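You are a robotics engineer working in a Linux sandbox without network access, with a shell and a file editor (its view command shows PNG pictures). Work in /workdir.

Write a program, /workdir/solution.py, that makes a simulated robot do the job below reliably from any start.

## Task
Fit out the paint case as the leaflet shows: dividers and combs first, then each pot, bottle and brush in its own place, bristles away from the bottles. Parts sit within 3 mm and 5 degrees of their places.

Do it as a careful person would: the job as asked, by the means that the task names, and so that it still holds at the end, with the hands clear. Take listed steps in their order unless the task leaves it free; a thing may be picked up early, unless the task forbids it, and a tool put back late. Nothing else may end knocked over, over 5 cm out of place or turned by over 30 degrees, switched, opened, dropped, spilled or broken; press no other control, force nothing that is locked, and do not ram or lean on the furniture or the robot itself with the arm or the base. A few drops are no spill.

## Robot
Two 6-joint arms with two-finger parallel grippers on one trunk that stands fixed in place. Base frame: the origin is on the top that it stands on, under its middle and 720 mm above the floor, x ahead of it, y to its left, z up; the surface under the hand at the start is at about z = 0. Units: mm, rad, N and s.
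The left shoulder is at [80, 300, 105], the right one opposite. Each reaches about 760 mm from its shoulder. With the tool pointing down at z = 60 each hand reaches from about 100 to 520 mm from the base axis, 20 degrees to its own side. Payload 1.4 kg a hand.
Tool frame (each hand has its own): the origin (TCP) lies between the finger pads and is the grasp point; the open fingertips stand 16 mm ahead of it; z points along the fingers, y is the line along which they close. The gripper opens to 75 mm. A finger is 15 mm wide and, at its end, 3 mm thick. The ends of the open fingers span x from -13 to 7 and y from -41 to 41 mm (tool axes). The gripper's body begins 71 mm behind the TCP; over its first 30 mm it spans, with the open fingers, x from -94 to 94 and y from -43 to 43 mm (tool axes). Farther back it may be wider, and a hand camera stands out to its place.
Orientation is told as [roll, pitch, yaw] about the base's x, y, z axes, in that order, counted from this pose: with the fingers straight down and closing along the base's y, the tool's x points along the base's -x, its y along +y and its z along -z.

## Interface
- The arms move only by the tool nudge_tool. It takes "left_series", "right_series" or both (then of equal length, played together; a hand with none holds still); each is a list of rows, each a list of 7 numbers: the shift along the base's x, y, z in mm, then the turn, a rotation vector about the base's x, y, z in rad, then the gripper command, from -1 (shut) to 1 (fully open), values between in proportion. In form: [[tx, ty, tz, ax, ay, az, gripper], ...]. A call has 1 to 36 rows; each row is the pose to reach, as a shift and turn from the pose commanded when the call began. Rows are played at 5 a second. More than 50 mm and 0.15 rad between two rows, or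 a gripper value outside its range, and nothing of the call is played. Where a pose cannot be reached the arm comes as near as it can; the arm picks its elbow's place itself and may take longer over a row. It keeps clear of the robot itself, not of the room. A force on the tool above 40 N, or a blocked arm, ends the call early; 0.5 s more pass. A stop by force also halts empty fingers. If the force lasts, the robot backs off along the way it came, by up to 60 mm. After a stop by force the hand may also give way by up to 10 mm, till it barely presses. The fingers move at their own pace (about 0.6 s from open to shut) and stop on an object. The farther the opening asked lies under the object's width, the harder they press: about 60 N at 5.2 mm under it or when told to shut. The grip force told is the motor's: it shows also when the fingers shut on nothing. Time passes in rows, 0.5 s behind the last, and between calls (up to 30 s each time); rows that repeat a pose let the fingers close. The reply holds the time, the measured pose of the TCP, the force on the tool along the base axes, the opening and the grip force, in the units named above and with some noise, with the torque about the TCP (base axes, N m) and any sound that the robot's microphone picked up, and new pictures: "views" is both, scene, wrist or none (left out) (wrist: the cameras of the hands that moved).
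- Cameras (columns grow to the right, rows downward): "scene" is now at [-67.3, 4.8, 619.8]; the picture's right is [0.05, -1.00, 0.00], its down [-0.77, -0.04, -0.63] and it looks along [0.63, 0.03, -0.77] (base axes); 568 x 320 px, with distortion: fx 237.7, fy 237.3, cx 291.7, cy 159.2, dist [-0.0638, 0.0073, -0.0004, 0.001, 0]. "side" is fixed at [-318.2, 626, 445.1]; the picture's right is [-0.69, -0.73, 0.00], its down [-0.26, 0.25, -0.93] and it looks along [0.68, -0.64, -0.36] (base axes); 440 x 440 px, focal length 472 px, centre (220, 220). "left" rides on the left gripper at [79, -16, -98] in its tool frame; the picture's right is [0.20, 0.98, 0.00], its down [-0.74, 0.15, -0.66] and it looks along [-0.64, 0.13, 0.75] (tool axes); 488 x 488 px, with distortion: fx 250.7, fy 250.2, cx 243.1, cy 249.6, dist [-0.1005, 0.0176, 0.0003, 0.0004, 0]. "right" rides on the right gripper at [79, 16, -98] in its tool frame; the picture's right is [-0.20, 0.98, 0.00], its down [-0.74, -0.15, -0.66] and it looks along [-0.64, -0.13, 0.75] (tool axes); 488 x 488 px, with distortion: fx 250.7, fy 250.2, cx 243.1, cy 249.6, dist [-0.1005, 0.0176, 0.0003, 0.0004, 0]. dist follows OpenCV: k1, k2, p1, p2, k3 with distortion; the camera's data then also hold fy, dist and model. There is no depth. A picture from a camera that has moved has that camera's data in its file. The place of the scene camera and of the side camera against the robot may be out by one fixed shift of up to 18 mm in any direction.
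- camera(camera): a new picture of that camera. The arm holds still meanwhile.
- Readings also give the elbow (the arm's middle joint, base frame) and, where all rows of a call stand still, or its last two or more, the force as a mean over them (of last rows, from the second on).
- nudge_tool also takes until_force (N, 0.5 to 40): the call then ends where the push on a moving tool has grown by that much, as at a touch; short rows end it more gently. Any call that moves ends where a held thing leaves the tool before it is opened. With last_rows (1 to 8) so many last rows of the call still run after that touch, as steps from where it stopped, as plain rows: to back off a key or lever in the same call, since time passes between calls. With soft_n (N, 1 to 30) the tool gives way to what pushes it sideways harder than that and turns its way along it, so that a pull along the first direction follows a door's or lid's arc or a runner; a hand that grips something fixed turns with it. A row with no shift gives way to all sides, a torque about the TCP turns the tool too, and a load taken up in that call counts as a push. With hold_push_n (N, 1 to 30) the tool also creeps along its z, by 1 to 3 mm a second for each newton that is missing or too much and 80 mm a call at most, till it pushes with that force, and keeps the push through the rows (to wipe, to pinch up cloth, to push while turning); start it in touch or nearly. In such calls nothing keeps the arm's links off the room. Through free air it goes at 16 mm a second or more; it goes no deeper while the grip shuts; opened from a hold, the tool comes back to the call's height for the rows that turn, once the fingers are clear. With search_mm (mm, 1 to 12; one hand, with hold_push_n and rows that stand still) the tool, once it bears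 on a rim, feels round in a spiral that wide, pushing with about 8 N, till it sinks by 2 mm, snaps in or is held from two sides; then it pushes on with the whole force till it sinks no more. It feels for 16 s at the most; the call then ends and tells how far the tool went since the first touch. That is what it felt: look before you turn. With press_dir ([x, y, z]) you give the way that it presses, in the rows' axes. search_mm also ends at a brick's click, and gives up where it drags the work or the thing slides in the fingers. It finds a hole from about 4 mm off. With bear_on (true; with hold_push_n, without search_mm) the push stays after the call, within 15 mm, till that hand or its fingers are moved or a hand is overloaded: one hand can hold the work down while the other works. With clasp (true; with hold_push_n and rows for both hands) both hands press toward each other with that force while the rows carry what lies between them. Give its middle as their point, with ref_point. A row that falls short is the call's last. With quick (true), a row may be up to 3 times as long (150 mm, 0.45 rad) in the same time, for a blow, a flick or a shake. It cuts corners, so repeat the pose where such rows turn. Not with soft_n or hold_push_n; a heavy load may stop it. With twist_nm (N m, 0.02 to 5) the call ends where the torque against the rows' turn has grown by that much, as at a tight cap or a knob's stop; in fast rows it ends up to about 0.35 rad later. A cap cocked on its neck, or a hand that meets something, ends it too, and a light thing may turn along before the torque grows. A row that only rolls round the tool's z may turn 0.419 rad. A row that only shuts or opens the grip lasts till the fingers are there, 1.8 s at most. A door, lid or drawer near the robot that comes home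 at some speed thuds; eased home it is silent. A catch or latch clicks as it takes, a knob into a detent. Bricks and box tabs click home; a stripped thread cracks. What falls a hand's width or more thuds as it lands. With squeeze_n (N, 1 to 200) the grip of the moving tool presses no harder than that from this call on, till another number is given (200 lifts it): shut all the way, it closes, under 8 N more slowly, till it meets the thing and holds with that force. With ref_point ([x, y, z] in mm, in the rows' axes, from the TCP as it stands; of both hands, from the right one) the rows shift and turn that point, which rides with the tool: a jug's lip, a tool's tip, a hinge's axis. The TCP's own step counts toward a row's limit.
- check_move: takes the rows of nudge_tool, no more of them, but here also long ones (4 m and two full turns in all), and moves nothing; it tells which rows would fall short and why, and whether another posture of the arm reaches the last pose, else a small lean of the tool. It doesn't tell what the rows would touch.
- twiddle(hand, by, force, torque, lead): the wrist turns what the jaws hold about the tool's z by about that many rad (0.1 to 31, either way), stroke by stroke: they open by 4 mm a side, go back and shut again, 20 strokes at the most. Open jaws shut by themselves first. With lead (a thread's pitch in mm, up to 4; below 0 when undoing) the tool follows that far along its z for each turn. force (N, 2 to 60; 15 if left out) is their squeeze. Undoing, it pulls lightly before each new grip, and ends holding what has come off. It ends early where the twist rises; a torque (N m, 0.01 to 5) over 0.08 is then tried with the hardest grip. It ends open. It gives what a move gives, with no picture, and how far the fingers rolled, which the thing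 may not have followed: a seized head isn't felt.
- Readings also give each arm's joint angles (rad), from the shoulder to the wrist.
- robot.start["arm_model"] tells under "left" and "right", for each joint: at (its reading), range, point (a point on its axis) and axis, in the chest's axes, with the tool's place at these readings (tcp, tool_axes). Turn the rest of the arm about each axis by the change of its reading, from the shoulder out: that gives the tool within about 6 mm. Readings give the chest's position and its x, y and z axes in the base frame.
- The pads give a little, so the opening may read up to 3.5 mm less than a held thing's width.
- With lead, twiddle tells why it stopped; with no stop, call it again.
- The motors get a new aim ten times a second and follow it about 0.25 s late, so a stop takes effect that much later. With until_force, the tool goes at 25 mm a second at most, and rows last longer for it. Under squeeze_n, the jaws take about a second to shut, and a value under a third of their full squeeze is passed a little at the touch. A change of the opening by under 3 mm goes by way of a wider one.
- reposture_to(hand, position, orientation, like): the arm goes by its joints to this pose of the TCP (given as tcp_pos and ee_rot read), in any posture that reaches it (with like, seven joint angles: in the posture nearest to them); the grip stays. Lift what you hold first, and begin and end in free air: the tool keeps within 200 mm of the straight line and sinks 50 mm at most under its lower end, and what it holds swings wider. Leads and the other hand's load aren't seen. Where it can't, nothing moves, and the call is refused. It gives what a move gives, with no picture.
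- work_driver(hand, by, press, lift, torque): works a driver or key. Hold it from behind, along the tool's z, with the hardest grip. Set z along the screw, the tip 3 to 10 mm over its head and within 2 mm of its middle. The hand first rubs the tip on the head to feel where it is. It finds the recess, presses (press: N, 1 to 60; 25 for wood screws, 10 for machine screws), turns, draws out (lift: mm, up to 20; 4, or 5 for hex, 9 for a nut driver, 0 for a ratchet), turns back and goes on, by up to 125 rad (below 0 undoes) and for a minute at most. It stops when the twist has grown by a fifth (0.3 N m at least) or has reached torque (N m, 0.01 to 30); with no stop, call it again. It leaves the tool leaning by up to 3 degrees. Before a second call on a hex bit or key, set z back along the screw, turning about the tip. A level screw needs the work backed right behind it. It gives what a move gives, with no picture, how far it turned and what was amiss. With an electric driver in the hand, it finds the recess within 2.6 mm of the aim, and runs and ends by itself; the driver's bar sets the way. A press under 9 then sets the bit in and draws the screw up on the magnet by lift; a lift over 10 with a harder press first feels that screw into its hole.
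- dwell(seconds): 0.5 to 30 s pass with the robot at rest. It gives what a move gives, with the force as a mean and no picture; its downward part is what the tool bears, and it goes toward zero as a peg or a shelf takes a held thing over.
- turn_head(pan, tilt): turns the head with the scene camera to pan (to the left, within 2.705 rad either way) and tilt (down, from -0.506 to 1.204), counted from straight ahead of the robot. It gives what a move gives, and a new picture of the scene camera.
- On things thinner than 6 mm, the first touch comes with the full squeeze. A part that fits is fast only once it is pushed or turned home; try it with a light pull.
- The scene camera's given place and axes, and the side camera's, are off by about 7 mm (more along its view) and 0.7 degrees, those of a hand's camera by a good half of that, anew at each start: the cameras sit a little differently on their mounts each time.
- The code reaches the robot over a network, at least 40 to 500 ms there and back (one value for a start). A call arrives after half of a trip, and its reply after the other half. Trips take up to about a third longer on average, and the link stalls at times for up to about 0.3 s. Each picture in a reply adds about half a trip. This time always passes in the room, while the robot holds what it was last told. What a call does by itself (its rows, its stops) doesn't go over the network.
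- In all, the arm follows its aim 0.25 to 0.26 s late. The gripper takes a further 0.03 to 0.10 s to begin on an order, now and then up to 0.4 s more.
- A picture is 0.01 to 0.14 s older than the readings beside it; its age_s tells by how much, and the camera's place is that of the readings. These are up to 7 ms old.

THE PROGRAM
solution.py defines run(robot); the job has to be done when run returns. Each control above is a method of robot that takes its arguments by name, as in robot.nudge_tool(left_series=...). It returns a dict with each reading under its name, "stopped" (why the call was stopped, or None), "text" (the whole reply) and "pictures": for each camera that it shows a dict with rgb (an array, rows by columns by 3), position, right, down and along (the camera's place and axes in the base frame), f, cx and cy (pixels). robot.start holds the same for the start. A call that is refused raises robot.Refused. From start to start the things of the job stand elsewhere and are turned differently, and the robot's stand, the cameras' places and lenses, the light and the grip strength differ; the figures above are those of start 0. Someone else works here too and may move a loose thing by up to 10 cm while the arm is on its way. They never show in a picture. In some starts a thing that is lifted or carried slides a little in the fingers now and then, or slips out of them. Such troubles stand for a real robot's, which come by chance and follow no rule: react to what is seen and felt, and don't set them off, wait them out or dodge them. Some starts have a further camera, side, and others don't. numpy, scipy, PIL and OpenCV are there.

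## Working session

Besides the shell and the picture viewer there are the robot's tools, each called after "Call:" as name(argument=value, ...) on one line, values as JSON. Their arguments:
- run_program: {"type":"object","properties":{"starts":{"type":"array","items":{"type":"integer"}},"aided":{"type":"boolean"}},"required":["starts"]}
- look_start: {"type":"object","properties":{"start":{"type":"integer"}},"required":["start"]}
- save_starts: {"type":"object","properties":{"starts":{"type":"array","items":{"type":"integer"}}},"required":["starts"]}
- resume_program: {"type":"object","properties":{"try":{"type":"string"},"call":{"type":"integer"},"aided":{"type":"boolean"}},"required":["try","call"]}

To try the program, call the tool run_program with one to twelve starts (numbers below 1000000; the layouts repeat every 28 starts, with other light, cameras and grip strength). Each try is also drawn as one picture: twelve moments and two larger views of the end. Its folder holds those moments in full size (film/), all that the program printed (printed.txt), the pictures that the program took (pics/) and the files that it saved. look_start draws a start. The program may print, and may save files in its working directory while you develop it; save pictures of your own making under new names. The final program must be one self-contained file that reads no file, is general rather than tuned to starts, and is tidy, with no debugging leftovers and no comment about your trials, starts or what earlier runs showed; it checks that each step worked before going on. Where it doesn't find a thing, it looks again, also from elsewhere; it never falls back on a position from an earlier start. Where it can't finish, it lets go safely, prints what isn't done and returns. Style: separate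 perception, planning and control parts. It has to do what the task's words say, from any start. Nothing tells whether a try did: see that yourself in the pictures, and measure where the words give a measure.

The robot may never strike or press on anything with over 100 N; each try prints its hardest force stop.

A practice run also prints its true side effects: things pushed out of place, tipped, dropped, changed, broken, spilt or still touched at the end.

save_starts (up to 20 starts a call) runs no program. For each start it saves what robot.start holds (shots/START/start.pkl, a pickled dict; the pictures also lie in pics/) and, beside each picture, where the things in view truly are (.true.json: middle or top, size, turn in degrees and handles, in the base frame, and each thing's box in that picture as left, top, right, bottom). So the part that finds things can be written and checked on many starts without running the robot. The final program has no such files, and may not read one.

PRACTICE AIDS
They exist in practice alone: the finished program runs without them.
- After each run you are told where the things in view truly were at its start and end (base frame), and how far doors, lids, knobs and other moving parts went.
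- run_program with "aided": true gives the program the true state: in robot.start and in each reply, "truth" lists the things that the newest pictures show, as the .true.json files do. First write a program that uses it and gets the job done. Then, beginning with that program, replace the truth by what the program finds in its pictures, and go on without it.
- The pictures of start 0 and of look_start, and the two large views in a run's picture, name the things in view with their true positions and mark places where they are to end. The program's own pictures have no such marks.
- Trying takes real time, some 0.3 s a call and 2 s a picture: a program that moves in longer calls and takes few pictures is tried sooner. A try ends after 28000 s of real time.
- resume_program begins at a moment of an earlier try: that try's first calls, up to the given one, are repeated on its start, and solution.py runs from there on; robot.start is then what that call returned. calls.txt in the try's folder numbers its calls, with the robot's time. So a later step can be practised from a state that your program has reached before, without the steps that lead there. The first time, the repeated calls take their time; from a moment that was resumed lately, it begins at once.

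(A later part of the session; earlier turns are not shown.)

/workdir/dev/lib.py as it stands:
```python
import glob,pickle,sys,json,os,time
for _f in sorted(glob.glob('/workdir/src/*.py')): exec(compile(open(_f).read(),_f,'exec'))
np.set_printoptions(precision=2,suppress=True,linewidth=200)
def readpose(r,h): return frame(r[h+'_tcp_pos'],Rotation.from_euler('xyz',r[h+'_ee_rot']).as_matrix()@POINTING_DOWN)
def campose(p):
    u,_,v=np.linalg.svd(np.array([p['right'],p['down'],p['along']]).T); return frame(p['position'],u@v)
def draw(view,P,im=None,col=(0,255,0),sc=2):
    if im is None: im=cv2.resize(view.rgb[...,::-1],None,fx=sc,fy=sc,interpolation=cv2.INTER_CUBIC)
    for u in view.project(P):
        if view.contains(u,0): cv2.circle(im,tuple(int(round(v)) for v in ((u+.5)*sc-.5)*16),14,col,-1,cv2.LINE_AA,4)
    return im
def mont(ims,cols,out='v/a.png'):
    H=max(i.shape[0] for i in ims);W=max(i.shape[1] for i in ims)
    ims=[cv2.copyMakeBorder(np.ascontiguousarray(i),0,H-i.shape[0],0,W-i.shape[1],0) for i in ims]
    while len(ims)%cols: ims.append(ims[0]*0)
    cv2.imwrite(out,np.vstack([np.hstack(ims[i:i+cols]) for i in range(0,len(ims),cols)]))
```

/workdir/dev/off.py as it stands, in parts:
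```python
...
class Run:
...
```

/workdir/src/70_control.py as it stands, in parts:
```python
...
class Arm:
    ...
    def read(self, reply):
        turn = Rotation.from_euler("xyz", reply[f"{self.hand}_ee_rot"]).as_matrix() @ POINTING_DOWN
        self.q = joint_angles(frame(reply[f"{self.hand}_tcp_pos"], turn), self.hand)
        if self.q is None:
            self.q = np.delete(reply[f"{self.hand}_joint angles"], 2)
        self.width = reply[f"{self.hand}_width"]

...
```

Call:
run_program(starts=[28,29,30,31,32,33,34,35,36,37,38,39], aided=true)

```text
start 28: the program ran to its end; ended at 1498 s after 603 calls; force stops 0; side effects: none; picture: runs/031_start28/film.png
truly, at the start (base frame, mm): wooden paint case middle [383.0, 7.0, 22.0], turned -88.0 degrees; long divider middle [189.0, 43.0, 20.0], turned -93.0 degrees; short divider middle [426.0, 330.0, 20.0], turned -84.0 degrees; short divider middle [430.0, 294.0, 20.0], turned -84.0 degrees; short divider middle [434.0, 258.0, 20.0], turned -84.0 degrees; short divider middle [438.0, 222.0, 20.0], turned -84.0 degrees; short divider middle [443.0, 187.0, 20.0], turned -84.0 degrees; brush comb middle [111.0, 72.0, 15.0], turned -2.0 degrees; brush comb middle [112.0, -105.0, 15.0], turned 3.0 degrees; red paint pot middle [178.0, -274.0, 28.0], turned -89.0 degrees; orange paint pot middle [167.0, -374.0, 28.0], turned 99.0 degrees; yellow paint pot middle [239.0, -142.0, 28.0], turned 76.0 degrees; green paint pot middle [427.0, -404.0, 28.0], turned 171.0 degrees; blue paint pot middle [126.0, -194.0, 28.0], turned 4.0 degrees; purple paint pot middle [345.0, -276.0, 28.0], turned -94.0 degrees; oil bottle middle [436.0, -216.0, 37.0], turned 24.0 degrees
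truly, at the end (base frame, mm): wooden paint case middle [383.0, 7.0, 22.0], turned -88.0 degrees; long divider middle [420.0, 9.0, 27.0], turned -88.0 degrees; short divider middle [436.0, 99.0, 27.0], turned -88.0 degrees; short divider middle [437.0, 55.0, 27.0], turned -88.0 degrees; short divider middle [439.0, 9.0, 27.0], turned -88.0 degrees; short divider middle [440.0, -36.0, 27.0], turned -88.0 degrees; short divider middle [442.0, -81.0, 27.0], turned -88.0 degrees; brush comb middle [349.0, 66.0, 20.0], turned 92.0 degrees; brush comb middle [352.0, -29.0, 20.0], turned 92.0 degrees; red paint pot middle [443.0, 124.0, 40.0], turned 18.0 degrees; orange paint pot middle [444.0, 78.0, 40.0], turned -94.0 degrees; yellow paint pot middle [445.0, 32.0, 40.0], turned 92.0 degrees; green paint pot middle [447.0, -12.0, 40.0], turned -112.0 degrees; blue paint pot middle [448.0, -60.0, 40.0], turned -85.0 degrees; purple paint pot middle [450.0, -103.0, 40.0], turned -33.0 degrees; oil bottle middle [329.0, -105.0, 49.0], turned 56.0 degrees
The paint case is fitted out.
calls 603 wall 2537

start 29: the program ran to its end; ended at 1242 s after 582 calls; force stops 0; side effects: none; picture: runs/031_start29/film.png
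truly, at the start (base frame, mm): wooden paint case middle [379.0, 325.0, 22.0], turned -92.0 degrees; long divider middle [197.0, 239.0, 20.0], turned -86.0 degrees; short divider middle [429.0, 679.0, 20.0], turned -101.0 degrees; short divider middle [423.0, 644.0, 20.0], turned -101.0 degrees; short divider middle [416.0, 608.0, 20.0], turned -101.0 degrees; short divider middle [409.0, 573.0, 20.0], turned -101.0 degrees; short divider middle [403.0, 538.0, 20.0], turned -101.0 degrees; brush comb middle [250.0, 376.0, 15.0], turned 5.0 degrees; brush comb middle [318.0, 117.0, 15.0], turned -127.0 degrees; red paint pot middle [129.0, 173.0, 28.0], turned 49.0 degrees; orange paint pot middle [248.0, -140.0, 28.0], turned 30.0 degrees; yellow paint pot middle [380.0, -57.0, 28.0], turned 151.0 degrees; green paint pot middle [435.0, 64.0, 28.0], turned 148.0 degrees; blue paint pot middle [448.0, -21.0, 28.0], turned -3.0 degrees; purple paint pot middle [314.0, -124.0, 28.0], turned -10.0 degrees; oil bottle middle [340.0, 21.0, 37.0], turned -81.0 degrees
truly, at the end (base frame, mm): wooden paint case middle [379.0, 325.0, 22.0], turned -92.0 degrees; long divider middle [416.0, 324.0, 27.0], turned -92.0 degrees; short divider middle [438.0, 413.0, 27.0], turned -91.0 degrees; short divider middle [436.0, 368.0, 27.0], turned -92.0 degrees; short divider middle [435.0, 323.0, 27.0], turned -92.0 degrees; short divider middle [434.0, 278.0, 27.0], turned -92.0 degrees; short divider middle [432.0, 233.0, 27.0], turned -92.0 degrees; brush comb middle [345.0, 291.0, 20.0], turned -92.0 degrees; brush comb middle [348.0, 386.0, 20.0], turned -92.0 degrees; red paint pot middle [445.0, 436.0, 40.0], turned -14.0 degrees; orange paint pot middle [443.0, 390.0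, 40.0], turned 60.0 degrees; yellow paint pot middle [442.0, 347.0, 40.0], turned 133.0 degrees; green paint pot middle [440.0, 302.0, 40.0], turned -124.0 degrees; blue paint pot middle [438.0, 255.0, 40.0], turned 100.0 degrees; purple paint pot middle [438.0, 210.0, 40.0], turned 107.0 degrees; oil bottle middle [318.0, 217.0, 49.0], turned 6.0 degrees
Try 1: the red pot isn't in its place.
The paint case is fitted out.
calls 582 wall 2265

start 30: the program ran to its end; ended at 1490 s after 605 calls; force stops 0; side effects: none; picture: runs/031_start30/film.png
truly, at the start (base frame, mm): wooden paint case middle [368.0, 196.0, 22.0], turned -94.0 degrees; long divider middle [200.0, 149.0, 20.0], turned -91.0 degrees; short divider middle [412.0, 559.0, 20.0], turned -83.0 degrees; short divider middle [416.0, 523.0, 20.0], turned -83.0 degrees; short divider middle [420.0, 487.0, 20.0], turned -83.0 degrees; short divider middle [425.0, 451.0, 20.0], turned -83.0 degrees; short divider middle [429.0, 416.0, 20.0], turned -83.0 degrees; brush comb middle [229.0, 291.0, 15.0], turned -4.0 degrees; brush comb middle [240.0, 130.0, 15.0], turned 0.0 degrees; red paint pot middle [252.0, -111.0, 28.0], turned 129.0 degrees; orange paint pot middle [535.0, -99.0, 28.0], turned -123.0 degrees; yellow paint pot middle [128.0, 75.0, 28.0], turned 153.0 degrees; green paint pot middle [229.0, -235.0, 28.0], turned 69.0 degrees; blue paint pot middle [329.0, -14.0, 28.0], turned 90.0 degrees; purple paint pot middle [505.0, -180.0, 28.0], turned 33.0 degrees; oil bottle middle [414.0, -205.0, 37.0], turned 10.0 degrees
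truly, at the end (base frame, mm): wooden paint case middle [368.0, 196.0, 22.0], turned -94.0 degrees; long divider middle [405.0, 194.0, 27.0], turned -94.0 degrees; short divider middle [430.0, 282.0, 27.0], turned -95.0 degrees; short divider middle [427.0, 237.0, 27.0], turned -95.0 degrees; short divider middle [423.0, 192.0, 27.0], turned -95.0 degrees; short divider middle [420.0, 147.0, 27.0], turned -95.0 degrees; short divider middle [417.0, 102.0, 27.0], turned -94.0 degrees; brush comb middle [340.0, 258.0, 20.0], turned 86.0 degrees; brush comb middle [332.0, 163.0, 20.0], turned 85.0 degrees; red paint pot middle [440.0, 304.0, 40.0], turned 154.0 degrees; orange paint pot middle [436.0, 260.0, 40.0], turned -157.0 degrees; yellow paint pot middle [432.0, 214.0, 40.0], turned 178.0 degrees; green paint pot middle [428.0, 168.0, 40.0], turned 51.0 degrees; blue paint pot middle [426.0, 125.0, 40.0], turned 57.0 degrees; purple paint pot middle [423.0, 77.0, 40.0], turned 88.0 degrees; oil bottle middle [301.0, 91.0, 49.0], turned 36.0 degrees
Try 1: the comb 2 doesn't go in.
Try 1: the purple pot isn't in its place.
The paint case is fitted out.
calls 605 wall 2598

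start 31: the program ran to its end; ended at 1595 s after 750 calls; force stops 0; side effects: none; picture: runs/031_start31/film.png
truly, at the start (base frame, mm): wooden paint case middle [365.0, -111.0, 22.0], turned -91.0 degrees; long divider middle [151.0, -123.0, 20.0], turned -80.0 degrees; short divider middle [400.0, 230.0, 20.0], turned -90.0 degrees; short divider middle [400.0, 194.0, 20.0], turned -90.0 degrees; short divider middle [400.0, 158.0, 20.0], turned -90.0 degrees; short divider middle [400.0, 122.0, 20.0], turned -90.0 degrees; short divider middle [400.0, 86.0, 20.0], turned -90.0 degrees; brush comb middle [238.0, -23.0, 15.0], turned 0.0 degrees; brush comb middle [232.0, -201.0, 15.0], turned -165.0 degrees; red paint pot middle [253.0, -408.0, 28.0], turned -32.0 degrees; orange paint pot middle [364.0, -402.0, 28.0], turned -178.0 degrees; yellow paint pot middle [481.0, -525.0, 28.0], turned -149.0 degrees; green paint pot middle [388.0, -320.0, 28.0], turned -74.0 degrees; blue paint pot middle [261.0, -502.0, 28.0], turned 132.0 degrees; purple paint pot middle [125.0, -522.0, 28.0], turned -34.0 degrees; oil bottle middle [222.0, -307.0, 37.0], turned 73.0 degrees
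truly, at the end (base frame, mm): wooden paint case middle [365.0, -112.0, 22.0], turned -91.0 degrees; long divider middle [402.0, -112.0, 27.0], turned -91.0 degrees; short divider middle [422.0, -22.0, 27.0], turned -91.0 degrees; short divider middle [422.0, -67.0, 27.0], turned -91.0 degrees; short divider middle [421.0, -112.0, 27.0], turned -91.0 degrees; short divider middle [420.0, -157.0, 27.0], turned -91.0 degrees; short divider middle [420.0, -202.0, 27.0], turned -91.0 degrees; brush comb middle [334.0, -51.0, 20.0], turned -91.0 degrees; brush comb middle [332.0, -146.0, 20.0], turned 89.0 degrees; red paint pot middle [430.0, 0.0, 40.0], turned 12.0 degrees; orange paint pot middle [429.0, -43.0, 40.0], turned -90.0 degrees; yellow paint pot middle [428.0, -89.0, 40.0], turned -45.0 degrees; green paint pot middle [428.0, -134.0, 40.0], turned -16.0 degrees; blue paint pot middle [428.0, -179.0, 40.0], turned -124.0 degrees; purple paint pot middle [427.0, -226.0, 40.0], turned 101.0 degrees; oil bottle middle [305.0, -221.0, 49.0], turned 42.0 degrees
Try 1: the long divider doesn't go in.
Try 1: the right arm can't reach.
Try 1: the blue brush isn't in its place.
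Try 1: the blue brush isn't in its place.
The paint case is fitted out.
calls 750 wall 2765

start 32: the program ran to its end; ended at 2115 s after 791 calls; force stops 0; side effects: none; picture: runs/031_start32/film.png
truly, at the start (base frame, mm): wooden paint case middle [324.0, 229.0, 22.0], turned -86.0 degrees; long divider middle [153.0, 149.0, 20.0], turned -90.0 degrees; short divider middle [368.0, 599.0, 20.0], turned -79.0 degrees; short divider middle [375.0, 564.0, 20.0], turned -79.0 degrees; short divider middle [381.0, 529.0, 20.0], turned -79.0 degrees; short divider middle [388.0, 493.0, 20.0], turned -79.0 degrees; short divider middle [395.0, 458.0, 20.0], turned -79.0 degrees; brush comb middle [183.0, 308.0, 15.0], turned 3.0 degrees; brush comb middle [108.0, 30.0, 15.0], turned 24.0 degrees; red paint pot middle [259.0, -59.0, 28.0], turned -151.0 degrees; orange paint pot middle [336.0, -65.0, 28.0], turned -106.0 degrees; yellow paint pot middle [348.0, 18.0, 28.0], turned -165.0 degrees; green paint pot middle [419.0, -179.0, 28.0], turned -118.0 degrees; blue paint pot middle [42.0, -164.0, 28.0], turned 115.0 degrees; purple paint pot middle [109.0, -130.0, 28.0], turned -35.0 degrees; oil bottle middle [12.0, 147.0, 37.0], turned 37.0 degrees
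truly, at the end (base frame, mm): wooden paint case middle [324.0, 229.0, 22.0], turned -86.0 degrees; long divider middle [361.0, 232.0, 27.0], turned -86.0 degrees; short divider middle [374.0, 323.0, 27.0], turned -86.0 degrees; short divider middle [377.0, 278.0, 27.0], turned -86.0 degrees; short divider middle [379.0, 233.0, 27.0], turned -86.0 degrees; short divider middle [383.0, 188.0, 27.0], turned -86.0 degrees; short divider middle [386.0, 144.0, 27.0], turned -86.0 degrees; brush comb middle [287.0, 287.0, 20.0], turned -86.0 degrees; brush comb middle [294.0, 192.0, 20.0], turned 94.0 degrees; red paint pot middle [380.0, 347.0, 40.0], turned -118.0 degrees; orange paint pot middle [382.0, 301.0, 40.0], turned -87.0 degrees; yellow paint pot middle [384.0, 256.0, 40.0], turned -175.0 degrees; green paint pot middle [389.0, 211.0, 40.0], turned -129.0 degrees; blue paint pot middle [392.0, 167.0, 40.0], turned 89.0 degrees; purple paint pot middle [393.0, 120.0, 40.0], turned 106.0 degrees; oil bottle middle [273.0, 115.0, 49.0], turned -49.0 degrees
Try 1: the blue pot can't be made out.
Try 2: the blue pot can't be made out.
Try 3: the blue pot can't be made out.
Try 1: the purple pot isn't in its place.
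The paint case is fitted out.
calls 791 wall 3617

start 33: the program ran to its end; ended at 1509 s after 606 calls; force stops 0; side effects: none; picture: runs/031_start33/film.png
truly, at the start (base frame, mm): wooden paint case middle [367.0, 319.0, 22.0], turned -91.0 degrees; long divider middle [183.0, 232.0, 20.0], turned -81.0 degrees; short divider middle [394.0, 672.0, 20.0], turned -79.0 degrees; short divider middle [401.0, 637.0, 20.0], turned -79.0 degrees; short divider middle [408.0, 601.0, 20.0], turned -79.0 degrees; short divider middle [416.0, 566.0, 20.0], turned -79.0 degrees; short divider middle [423.0, 531.0, 20.0], turned -79.0 degrees; brush comb middle [238.0, 361.0, 15.0], turned 4.0 degrees; brush comb middle [117.0, 46.0, 15.0], turned 69.0 degrees; red paint pot middle [77.0, 136.0, 28.0], turned -36.0 degrees; orange paint pot middle [385.0, -59.0, 28.0], turned 88.0 degrees; yellow paint pot middle [320.0, -31.0, 28.0], turned -26.0 degrees; green paint pot middle [570.0, 39.0, 28.0], turned 44.0 degrees; blue paint pot middle [256.0, -68.0, 28.0], turned 7.0 degrees; purple paint pot middle [254.0, 135.0, 28.0], turned -99.0 degrees; oil bottle middle [132.0, -118.0, 37.0], turned 177.0 degrees
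truly, at the end (base frame, mm): wooden paint case middle [367.0, 319.0, 22.0], turned -91.0 degrees; long divider middle [404.0, 318.0, 27.0], turned -91.0 degrees; short divider middle [423.0, 408.0, 27.0], turned -90.0 degrees; short divider middle [423.0, 363.0, 27.0], turned -90.0 degrees; short divider middle [422.0, 318.0, 27.0], turned -90.0 degrees; short divider middle [421.0, 273.0, 27.0], turned -90.0 degrees; short divider middle [421.0, 228.0, 27.0], turned -90.0 degrees; brush comb middle [334.0, 379.0, 20.0], turned -91.0 degrees; brush comb middle [334.0, 284.0, 20.0], turned 89.0 degrees; red paint pot middle [429.0, 431.0, 40.0], turned 68.0 degrees; orange paint pot middle [429.0, 386.0, 40.0], turned 88.0 degrees; yellow paint pot middle [429.0, 341.0, 40.0], turned -27.0 degrees; green paint pot middle [429.0, 296.0, 40.0], turned 120.0 degrees; blue paint pot middle [429.0, 250.0, 40.0], turned 127.0 degrees; purple paint pot middle [428.0, 205.0, 40.0], turned 5.0 degrees; oil bottle middle [307.0, 208.0, 49.0], turned -138.0 degrees
Try 1: the long divider sticks.
Try 1: the orange pot isn't in its place.
The paint case is fitted out.
calls 606 wall 2483

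start 34: the program ran to its end; ended at 1262 s after 581 calls; force stops 0; side effects: none; picture: runs/031_start34/film.png
truly, at the start (base frame, mm): wooden paint case middle [382.0, 91.0, 22.0], turned -91.0 degrees; long divider middle [150.0, 135.0, 20.0], turned -85.0 degrees; short divider middle [424.0, 489.0, 20.0], turned -83.0 degrees; short divider middle [428.0, 453.0, 20.0], turned -83.0 degrees; short divider middle [432.0, 417.0, 20.0], turned -83.0 degrees; short divider middle [436.0, 382.0, 20.0], turned -83.0 degrees; short divider middle [441.0, 346.0, 20.0], turned -83.0 degrees; brush comb middle [217.0, 188.0, 15.0], turned -24.0 degrees; brush comb middle [241.0, 33.0, 15.0], turned 23.0 degrees; red paint pot middle [122.0, -60.0, 28.0], turned -171.0 degrees; orange paint pot middle [203.0, -93.0, 28.0], turned -67.0 degrees; yellow paint pot middle [36.0, -130.0, 28.0], turned -141.0 degrees; green paint pot middle [391.0, -297.0, 28.0], turned 132.0 degrees; blue paint pot middle [185.0, -155.0, 28.0], turned 15.0 degrees; purple paint pot middle [524.0, -175.0, 28.0], turned -44.0 degrees; oil bottle middle [278.0, -307.0, 37.0], turned 51.0 degrees
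truly, at the end (base frame, mm): wooden paint case middle [382.0, 91.0, 22.0], turned -91.0 degrees; long divider middle [418.0, 90.0, 27.0], turned -91.0 degrees; short divider middle [439.0, 180.0, 27.0], turned -91.0 degrees; short divider middle [439.0, 135.0, 27.0], turned -91.0 degrees; short divider middle [437.0, 90.0, 27.0], turned -92.0 degrees; short divider middle [436.0, 45.0, 27.0], turned -91.0 degrees; short divider middle [435.0, -1.0, 27.0], turned -91.0 degrees; brush comb middle [350.0, 152.0, 20.0], turned 88.0 degrees; brush comb middle [348.0, 57.0, 20.0], turned 89.0 degrees; red paint pot middle [448.0, 204.0, 40.0], turned -82.0 degrees; orange paint pot middle [445.0, 156.0, 40.0], turned -37.0 degrees; yellow paint pot middle [445.0, 113.0, 40.0], turned -53.0 degrees; green paint pot middle [444.0, 66.0, 40.0], turned -157.0 degrees; blue paint pot middle [444.0, 21.0, 40.0], turned 58.0 degrees; purple paint pot middle [442.0, -24.0, 40.0], turned 0.0 degrees; oil bottle middle [321.0, -18.0, 49.0], turned 124.0 degrees
The paint case is fitted out.
calls 581 wall 2261

start 35: the program ran to its end; ended at 1314 s after 606 calls; force stops 0; side effects: none; picture: runs/031_start35/film.png
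truly, at the start (base frame, mm): wooden paint case middle [371.0, 200.0, 22.0], turned -90.0 degrees; long divider middle [177.0, 152.0, 20.0], turned -89.0 degrees; short divider middle [414.0, 522.0, 20.0], turned -89.0 degrees; short divider middle [414.0, 486.0, 20.0], turned -89.0 degrees; short divider middle [415.0, 450.0, 20.0], turned -89.0 degrees; short divider middle [415.0, 414.0, 20.0], turned -89.0 degrees; short divider middle [415.0, 378.0, 20.0], turned -89.0 degrees; brush comb middle [236.0, 166.0, 15.0], turned -10.0 degrees; brush comb middle [80.0, 135.0, 15.0], turned -36.0 degrees; red paint pot middle [234.0, -158.0, 28.0], turned 169.0 degrees; orange paint pot middle [147.0, -62.0, 28.0], turned -104.0 degrees; yellow paint pot middle [224.0, -88.0, 28.0], turned -19.0 degrees; green paint pot middle [229.0, -24.0, 28.0], turned -170.0 degrees; blue paint pot middle [479.0, -37.0, 28.0], turned 92.0 degrees; purple paint pot middle [364.0, -17.0, 28.0], turned 78.0 degrees; oil bottle middle [370.0, -114.0, 37.0], turned 120.0 degrees
truly, at the end (base frame, mm): wooden paint case middle [371.0, 200.0, 22.0], turned -90.0 degrees; long divider middle [408.0, 200.0, 27.0], turned -90.0 degrees; short divider middle [426.0, 290.0, 27.0], turned -90.0 degrees; short divider middle [426.0, 245.0, 27.0], turned -90.0 degrees; short divider middle [427.0, 200.0, 27.0], turned -89.0 degrees; short divider middle [427.0, 155.0, 27.0], turned -89.0 degrees; short divider middle [427.0, 110.0, 27.0], turned -89.0 degrees; brush comb middle [339.0, 165.0, 20.0], turned 90.0 degrees; brush comb middle [338.0, 260.0, 20.0], turned 90.0 degrees; red paint pot middle [433.0, 315.0, 40.0], turned -161.0 degrees; orange paint pot middle [432.0, 268.0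, 40.0], turned -74.0 degrees; yellow paint pot middle [432.0, 223.0, 40.0], turned -18.0 degrees; green paint pot middle [434.0, 178.0, 40.0], turned 175.0 degrees; blue paint pot middle [434.0, 131.0, 40.0], turned 94.0 degrees; purple paint pot middle [435.0, 87.0, 40.0], turned 93.0 degrees; oil bottle middle [313.0, 90.0, 49.0], turned 136.0 degrees
Try 1: the red brush isn't in its place.
The paint case is fitted out.
calls 606 wall 2349

start 36: the program ran to its end; ended at 1276 s after 588 calls; force stops 0; side effects: none; picture: runs/031_start36/film.png
truly, at the start (base frame, mm): wooden paint case middle [378.0, 124.0, 22.0], turned -94.0 degrees; long divider middle [166.0, 121.0, 20.0], turned -96.0 degrees; short divider middle [434.0, 496.0, 20.0], turned -103.0 degrees; short divider middle [426.0, 461.0, 20.0], turned -103.0 degrees; short divider middle [418.0, 426.0, 20.0], turned -103.0 degrees; short divider middle [410.0, 391.0, 20.0], turned -103.0 degrees; short divider middle [402.0, 355.0, 20.0], turned -103.0 degrees; brush comb middle [220.0, 102.0, 15.0], turned -16.0 degrees; brush comb middle [266.0, -170.0, 15.0], turned 73.0 degrees; red paint pot middle [189.0, -83.0, 28.0], turned 48.0 degrees; orange paint pot middle [96.0, -41.0, 28.0], turned 178.0 degrees; yellow paint pot middle [276.0, -302.0, 28.0], turned 119.0 degrees; green paint pot middle [377.0, -273.0, 28.0], turned 147.0 degrees; blue paint pot middle [477.0, -232.0, 28.0], turned 71.0 degrees; purple paint pot middle [136.0, -149.0, 28.0], turned 107.0 degrees; oil bottle middle [253.0, -65.0, 37.0], turned 53.0 degrees
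truly, at the end (base frame, mm): wooden paint case middle [378.0, 124.0, 22.0], turned -94.0 degrees; long divider middle [414.0, 122.0, 27.0], turned -94.0 degrees; short divider middle [439.0, 210.0, 27.0], turned -94.0 degrees; short divider middle [436.0, 165.0, 27.0], turned -94.0 degrees; short divider middle [433.0, 120.0, 27.0], turned -94.0 degrees; short divider middle [430.0, 75.0, 27.0], turned -94.0 degrees; short divider middle [427.0, 30.0, 27.0], turned -94.0 degrees; brush comb middle [349.0, 186.0, 20.0], turned 86.0 degrees; brush comb middle [342.0, 91.0, 20.0], turned -94.0 degrees; red paint pot middle [448.0, 234.0, 40.0], turned 89.0 degrees; orange paint pot middle [444.0, 189.0, 40.0], turned 54.0 degrees; yellow paint pot middle [440.0, 142.0, 40.0], turned -156.0 degrees; green paint pot middle [437.0, 97.0, 40.0], turned -142.0 degrees; blue paint pot middle [433.0, 51.0, 40.0], turned 114.0 degrees; purple paint pot middle [433.0, 6.0, 40.0], turned 44.0 degrees; oil bottle middle [312.0, 17.0, 49.0], turned 49.0 degrees
The paint case is fitted out.
calls 588 wall 2344

start 37: the program ran to its end; ended at 1783 s after 741 calls; force stops 0; side effects: none; picture: runs/031_start37/film.png
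truly, at the start (base frame, mm): wooden paint case middle [381.0, 372.0, 22.0], turned -92.0 degrees; long divider middle [180.0, 386.0, 20.0], turned -88.0 degrees; short divider middle [446.0, 785.0, 20.0], turned -80.0 degrees; short divider middle [452.0, 749.0, 20.0], turned -80.0 degrees; short divider middle [459.0, 714.0, 20.0], turned -80.0 degrees; short divider middle [465.0, 678.0, 20.0], turned -80.0 degrees; short divider middle [472.0, 643.0, 20.0], turned -80.0 degrees; brush comb middle [242.0, 484.0, 15.0], turned 4.0 degrees; brush comb middle [256.0, 362.0, 15.0], turned 179.0 degrees; red paint pot middle [234.0, 248.0, 28.0], turned 175.0 degrees; orange paint pot middle [294.0, 131.0, 28.0], turned -83.0 degrees; yellow paint pot middle [234.0, -12.0, 28.0], turned 67.0 degrees; green paint pot middle [163.0, 179.0, 28.0], turned -90.0 degrees; blue paint pot middle [367.0, 124.0, 28.0], turned 148.0 degrees; purple paint pot middle [122.0, 409.0, 28.0], turned 123.0 degrees; oil bottle middle [433.0, 131.0, 37.0], turned -36.0 degrees
truly, at the end (base frame, mm): wooden paint case middle [382.0, 372.0, 22.0], turned -92.0 degrees; long divider middle [419.0, 370.0, 27.0], turned 88.0 degrees; short divider middle [440.0, 460.0, 27.0], turned -91.0 degrees; short divider middle [438.0, 415.0, 27.0], turned -92.0 degrees; short divider middle [437.0, 370.0, 27.0], turned -92.0 degrees; short divider middle [435.0, 325.0, 27.0], turned -92.0 degrees; short divider middle [434.0, 280.0, 27.0], turned -92.0 degrees; brush comb middle [351.0, 433.0, 20.0], turned -92.0 degrees; brush comb middle [347.0, 337.0, 20.0], turned 88.0 degrees; red paint pot middle [447.0, 484.0, 40.0], turned 113.0 degrees; orange paint pot middle [445.0, 437.0, 40.0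], turned -100.0 degrees; yellow paint pot middle [445.0, 394.0, 40.0], turned -174.0 degrees; green paint pot middle [442.0, 349.0, 40.0], turned -31.0 degrees; blue paint pot middle [440.0, 303.0, 40.0], turned -123.0 degrees; purple paint pot middle [439.0, 256.0, 40.0], turned -135.0 degrees; oil bottle middle [320.0, 262.0, 49.0], turned 37.0 degrees
For now, the purple pot is nowhere to be seen.
Try 1: the blue brush isn't in its place.
Try 1: the green brush isn't in its place.
The paint case is fitted out.
calls 741 wall 2987

start 38: the program ran to its end; ended at 844 s after 383 calls; force stops 0; side effects: none; picture: runs/031_start38/film.png
truly, at the start (base frame, mm): wooden paint case middle [363.0, -46.0, 22.0], turned -91.0 degrees; long divider middle [172.0, -87.0, 20.0], turned -106.0 degrees; short divider middle [510.0, 327.0, 20.0], turned -120.0 degrees; short divider middle [492.0, 296.0, 20.0], turned -120.0 degrees; short divider middle [474.0, 265.0, 20.0], turned -120.0 degrees; short divider middle [456.0, 234.0, 20.0], turned -120.0 degrees; short divider middle [437.0, 203.0, 20.0], turned -120.0 degrees; brush comb middle [240.0, 20.0, 15.0], turned 0.0 degrees; brush comb middle [172.0, -407.0, 15.0], turned 25.0 degrees; red paint pot middle [274.0, -292.0, 28.0], turned 43.0 degrees; orange paint pot middle [491.0, -454.0, 28.0], turned 132.0 degrees; yellow paint pot middle [408.0, -264.0, 28.0], turned 96.0 degrees; green paint pot middle [245.0, -472.0, 28.0], turned -21.0 degrees; blue paint pot middle [44.0, -127.0, 28.0], turned -26.0 degrees; purple paint pot middle [392.0, -366.0, 28.0], turned -57.0 degrees; oil bottle middle [179.0, -262.0, 37.0], turned 14.0 degrees
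truly, at the end (base frame, mm): wooden paint case middle [363.0, -46.0, 22.0], turned -91.0 degrees; long divider middle [400.0, -47.0, 27.0], turned -91.0 degrees; short divider middle [420.0, 42.0, 27.0], turned -91.0 degrees; short divider middle [419.0, -3.0, 27.0], turned -91.0 degrees; short divider middle [418.0, -48.0, 27.0], turned -91.0 degrees; short divider middle [417.0, -93.0, 27.0], turned -91.0 degrees; short divider middle [417.0, -138.0, 27.0], turned -91.0 degrees; brush comb middle [331.0, 14.0, 20.0], turned -92.0 degrees; brush comb middle [367.0, -414.0, 6.0], turned 28.0 degrees; red paint pot middle [274.0, -292.0, 28.0], turned 43.0 degrees; orange paint pot middle [491.0, -454.0, 28.0], turned 132.0 degrees; yellow paint pot middle [408.0, -264.0, 28.0], turned 96.0 degrees; green paint pot middle [245.0, -472.0, 28.0], turned -21.0 degrees; blue paint pot middle [44.0, -127.0, 28.0], turned -26.0 degrees; purple paint pot middle [392.0, -366.0, 28.0], turned -57.0 degrees; oil bottle middle [179.0, -262.0, 37.0], turned 14.0 degrees
Try 1: the right arm was stopped: stopped in row 16 (right hand): the held thing left the tool; the commanded pose is now the measured one.
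The comb 2 slipped out of the fingers.
Try 2: the comb 2 is out of reach.
Try 3: the comb 2 is nowhere to be seen.
Try 1: the comb 2 is out of reach.
Try 2: the comb 2 is out of reach.
Try 1: the comb 2 is out of reach.
Try 2: the comb 2 is out of reach.
Not done: comb 2, red pot, orange pot, yellow pot, green pot, blue pot, purple pot, brown bottle, oil bottle, black brush, blue brush, green brush, red brush.
calls 383 wall 1425

start 39: the program ran to its end; ended at 1376 s after 560 calls; force stops 0; side effects: none; picture: runs/031_start39/film.png
truly, at the start (base frame, mm): wooden paint case middle [385.0, -154.0, 22.0], turned -89.0 degrees; long divider middle [183.0, -204.0, 20.0], turned -86.0 degrees; short divider middle [405.0, 225.0, 20.0], turned -93.0 degrees; short divider middle [403.0, 189.0, 20.0], turned -93.0 degrees; short divider middle [401.0, 153.0, 20.0], turned -93.0 degrees; short divider middle [399.0, 117.0, 20.0], turned -93.0 degrees; short divider middle [397.0, 81.0, 20.0], turned -93.0 degrees; brush comb middle [243.0, -40.0, 15.0], turned 5.0 degrees; brush comb middle [233.0, -214.0, 15.0], turned 8.0 degrees; red paint pot middle [238.0, -299.0, 28.0], turned 2.0 degrees; orange paint pot middle [150.0, -443.0, 28.0], turned 75.0 degrees; yellow paint pot middle [108.0, -150.0, 28.0], turned -140.0 degrees; green paint pot middle [266.0, -426.0, 28.0], turned 155.0 degrees; blue paint pot middle [364.0, -528.0, 28.0], turned -9.0 degrees; purple paint pot middle [500.0, -415.0, 28.0], turned 132.0 degrees; oil bottle middle [176.0, -520.0, 37.0], turned -145.0 degrees
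truly, at the end (base frame, mm): wooden paint case middle [385.0, -154.0, 22.0], turned -89.0 degrees; long divider middle [505.0, -194.0, 13.0], turned 91.0 degrees; short divider middle [405.0, 225.0, 20.0], turned -93.0 degrees; short divider middle [403.0, 189.0, 20.0], turned -93.0 degrees; short divider middle [401.0, 153.0, 20.0], turned -93.0 degrees; short divider middle [399.0, 117.0, 20.0], turned -93.0 degrees; short divider middle [397.0, 81.0, 20.0], turned -93.0 degrees; brush comb middle [243.0, -40.0, 15.0], turned 5.0 degrees; brush comb middle [233.0, -214.0, 15.0], turned 8.0 degrees; red paint pot middle [238.0, -299.0, 28.0], turned 2.0 degrees; orange paint pot middle [150.0, -443.0, 28.0], turned 75.0 degrees; yellow paint pot middle [108.0, -150.0, 28.0], turned -140.0 degrees; green paint pot middle [266.0, -426.0, 28.0], turned 155.0 degrees; blue paint pot middle [364.0, -528.0, 28.0], turned -9.0 degrees; purple paint pot middle [500.0, -415.0, 28.0], turned 132.0 degrees; oil bottle middle [176.0, -520.0, 37.0], turned -145.0 degrees
Try 1: the right arm was stopped: stopped in row 13 (right hand): the held thing left the tool; the commanded pose is now the measured one.
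The long divider slipped out of the fingers.
Try 2: the long divider wasn't gripped.
Try 3: the long divider is nowhere to be seen.
Try 4: the long divider is nowhere to be seen.
Try 1: the long divider wasn't gripped.
Try 2: the right arm fell short.
Try 3: the right arm fell short.
Try 4: the right arm fell short.
Try 5: the right arm fell short.
Try 6: the long divider wasn't gripped.
Try 7: the right arm fell short.
Try 1: the right arm was stopped: out of reach.
Try 2: the right arm fell short.
Try 3: the right arm fell short.
Try 4: the right arm was stopped: out of reach.
Try 5: the right arm fell short.
Try 6: the right arm fell short.
Try 7: the right arm fell short.
Not done: long divider, short divider 1, short divider 2, short divider 3, short divider 4, short divider 5, comb 1, comb 2, red pot, orange pot, yellow pot, green pot, blue pot, purple pot, brown bottle, oil bottle, black brush, blue brush, green brush, red brush.
calls 560 wall 2304
```

```bash
cd /workdir; export OMP_NUM_THREADS=1 OPENBLAS_NUM_THREADS=1; for s in 38 39; do grep -v "  locate" runs/031_start$s/log.txt | grep -B8 -A12 -m1 "left the tool" | cut -c1-170; done; cat > /tmp/t.py <<'E'
exec(open('dev/off.py').read())
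for run,name in (('031_start38','brush comb'),('031_start39','long divider')):
    r=Run(run); c0=[c for c,R in r.R.items() if R.get('stopped')][0]
    for c in range(c0-3,c0+1): R=r.R[c]; print(c,r.K[c][0],R.get('time'),R.get('right_tcp_pos'),R.get('right_width'))
    for c in [c for c in r.shots if c>c0][:8]: print(c,list(r.R[c]['pictures']),[(t['centre'],t['tilt'],t['yaw']) for t in r.R[c]['truth'] if t['name']==name])
E
python /tmp/t.py
```

```text
270   step 1 [-2.53  1.57  1.67] slack 5 [ 0.13 -0.25 -0.08]
271   home 0.77 [-1.38  1.42  0.77  0.12 -0.3  -0.09]
276   measured comb 1 [-0.52 -0.1   0.09 -0.09  0.08 -0.44]
276 inspected comb 1 [-0.52 -0.1   0.09 -0.09  0.08 -0.44]
276 checkpoint done comb 1 wall 973
276 plan comb 2 right 1.98 False [ 0.  0. 26.  0.  0.  0.]
282 at grip [-0.45  0.02 -0.02 -0.16 -0.17 -0.03]
283 width 11.20 [-0.45  0.02 -0.01 -0.11 -0.15 -0.03]
285 !! nudge_tool stopped in row 16 (right hand): the held thing left the tool; the commanded pose is now the measured one []
285 TROUBLE comb 2 the right arm was stopped: stopped in row 16 (right hand): the held thing left the tool; the commanded pose is now the measured one
288 plan comb 2 None inf False None
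288 TROUBLE comb 2 the comb 2 is out of reach
302 found comb 2 [263.87  52.82   0.41] 0.84 1.42
317 found comb 2 [ 256.97 -144.12    1.18] 0.81 1.36
346 found comb 2 [297.33 131.54   0.02] 0.88 1.48
360 TROUBLE comb 2 the comb 2 is nowhere to be seen
360 checkpoint done comb 2 wall 1304
371 plan comb 2 None inf False None
371 TROUBLE comb 2 the comb 2 is out of reach
375 plan comb 2 None inf False None
375 TROUBLE comb 2 the comb 2 is out of reach
25 calibrated left 4 [0.4  0.3  1.01 1.01] [-0.05  0.09  0.24  4.75 -0.89 -1.82] [ 9.9  -7.83 -0.01]
50 calibrated right 6 [1.15 0.83 0.51 0.73 0.43 0.43] [-0.16 -0.38  0.12  0.1   0.73 -3.16] [-0.01  0.84  0.  ]
50 checkpoint calibrated wall 262
101 brushes (2, 0, 3, 1) [0.65 0.47 0.99 0.86 1.45 0.64 0.7  0.76 0.7  0.65 0.69 1.35 0.68 1.33 0.68 0.72] [np.float64(1.0), np.float64(1.0), np.float64(1.0), np.float64(
105 checkpoint prepared wall 480
105 plan long divider right 0.63 False [-67.5    0.    28.     0.     0.     3.14]
114 at grip [-1.04 -0.31 -0.06 -0.29 -0.01 -0.23]
115 width 4.30 [-0.74  0.01  0.04 -0.18 -0.07  0.11]
119 !! nudge_tool stopped in row 13 (right hand): the held thing left the tool; the commanded pose is now the measured one []
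119 TROUBLE long divider the right arm was stopped: stopped in row 13 (right hand): the held thing left the tool; the commanded pose is now the measured one
134 found long divider [ 343.98 -606.45    1.54] 0.70 1.44
145 plan long divider right 0.41 False [22.5   0.   28.    0.47 -0.    3.11]
158 plan long divider right 0.72 False [22.5   0.   28.    0.7  -0.    3.06]
165 at grip [-0.24 -1.4  11.55 -0.63 -0.52 -0.09]
166 width 0.00 [ 0.76 -2.1  11.96 -0.79 -0.68 -0.06]
167 TROUBLE long divider the long divider wasn't gripped
169 plan long divider right 2.30 False [-22.5   0.   28.    0.   -0.3   0. ]
185 found long divider [ 332.5  -607.53    0.47] 0.70 1.45
198 found long divider [ 335.52 -648.24    1.49] 0.69 1.29
246 TROUBLE long divider the long divider is nowhere to be seen
263 found long divider [ 331.55 -607.52    0.39] 0.70 1.45
282 nudge_tool 602.1 [165.2, -410.1, 26.2] 26.4
283 nudge_tool 603.4 [165.2, -410.1, 26.2] 11.2
284 nudge_tool 604.9 [164.2, -409.6, 50.2] 11.2
285 nudge_tool 609.2 [369.6, -238.8, 136.1] 0.0
288 ['right'] [([331.0, 14.0, 20.0], 0, -92.0), ([367.0, -414.0, 6.0], 90, 28.0)]
291 ['right'] [([331.0, 14.0, 20.0], 0, -92.0), ([367.0, -414.0, 6.0], 90, 28.0)]
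295 ['right'] [([331.0, 14.0, 20.0], 0, -92.0), ([367.0, -414.0, 6.0], 90, 28.0)]
298 ['right'] [([331.0, 14.0, 20.0], 0, -92.0), ([367.0, -414.0, 6.0], 90, 28.0)]
302 ['scene'] [([331.0, 14.0, 20.0], 0, -92.0), ([367.0, -414.0, 6.0], 90, 28.0)]
306 ['left'] [([331.0, 14.0, 20.0], 0, -92.0), ([367.0, -414.0, 6.0], 90, 28.0)]
309 ['left'] [([331.0, 14.0, 20.0], 0, -92.0), ([367.0, -414.0, 6.0], 90, 28.0)]
312 ['left'] [([331.0, 14.0, 20.0], 0, -92.0), ([367.0, -414.0, 6.0], 90, 28.0)]
116 nudge_tool 281.5 [173.6, -138.5, 59.6] 4.3
117 nudge_tool 284.8 [295.4, -131.8, 176.1] 4.3
118 nudge_tool 287.5 [420.5, -236.6, 314.8] 4.3
119 nudge_tool 290.9 [439.6, -232.6, 121.4] 0.0
123 ['right'] [([505.0, -194.0, 13.0], 37, 91.0)]
126 ['right'] [([505.0, -194.0, 13.0], 37, 91.0)]
129 ['right'] [([505.0, -194.0, 13.0], 37, 91.0)]
132 ['scene'] [([505.0, -194.0, 13.0], 37, 91.0)]
133 ['scene'] [([505.0, -194.0, 13.0], 37, 91.0)]
134 ['scene'] [([505.0, -194.0, 13.0], 37, 91.0)]
137 ['right'] [([505.0, -194.0, 13.0], 37, 91.0)]
140 ['right'] [([505.0, -194.0, 13.0], 37, 91.0)]
```

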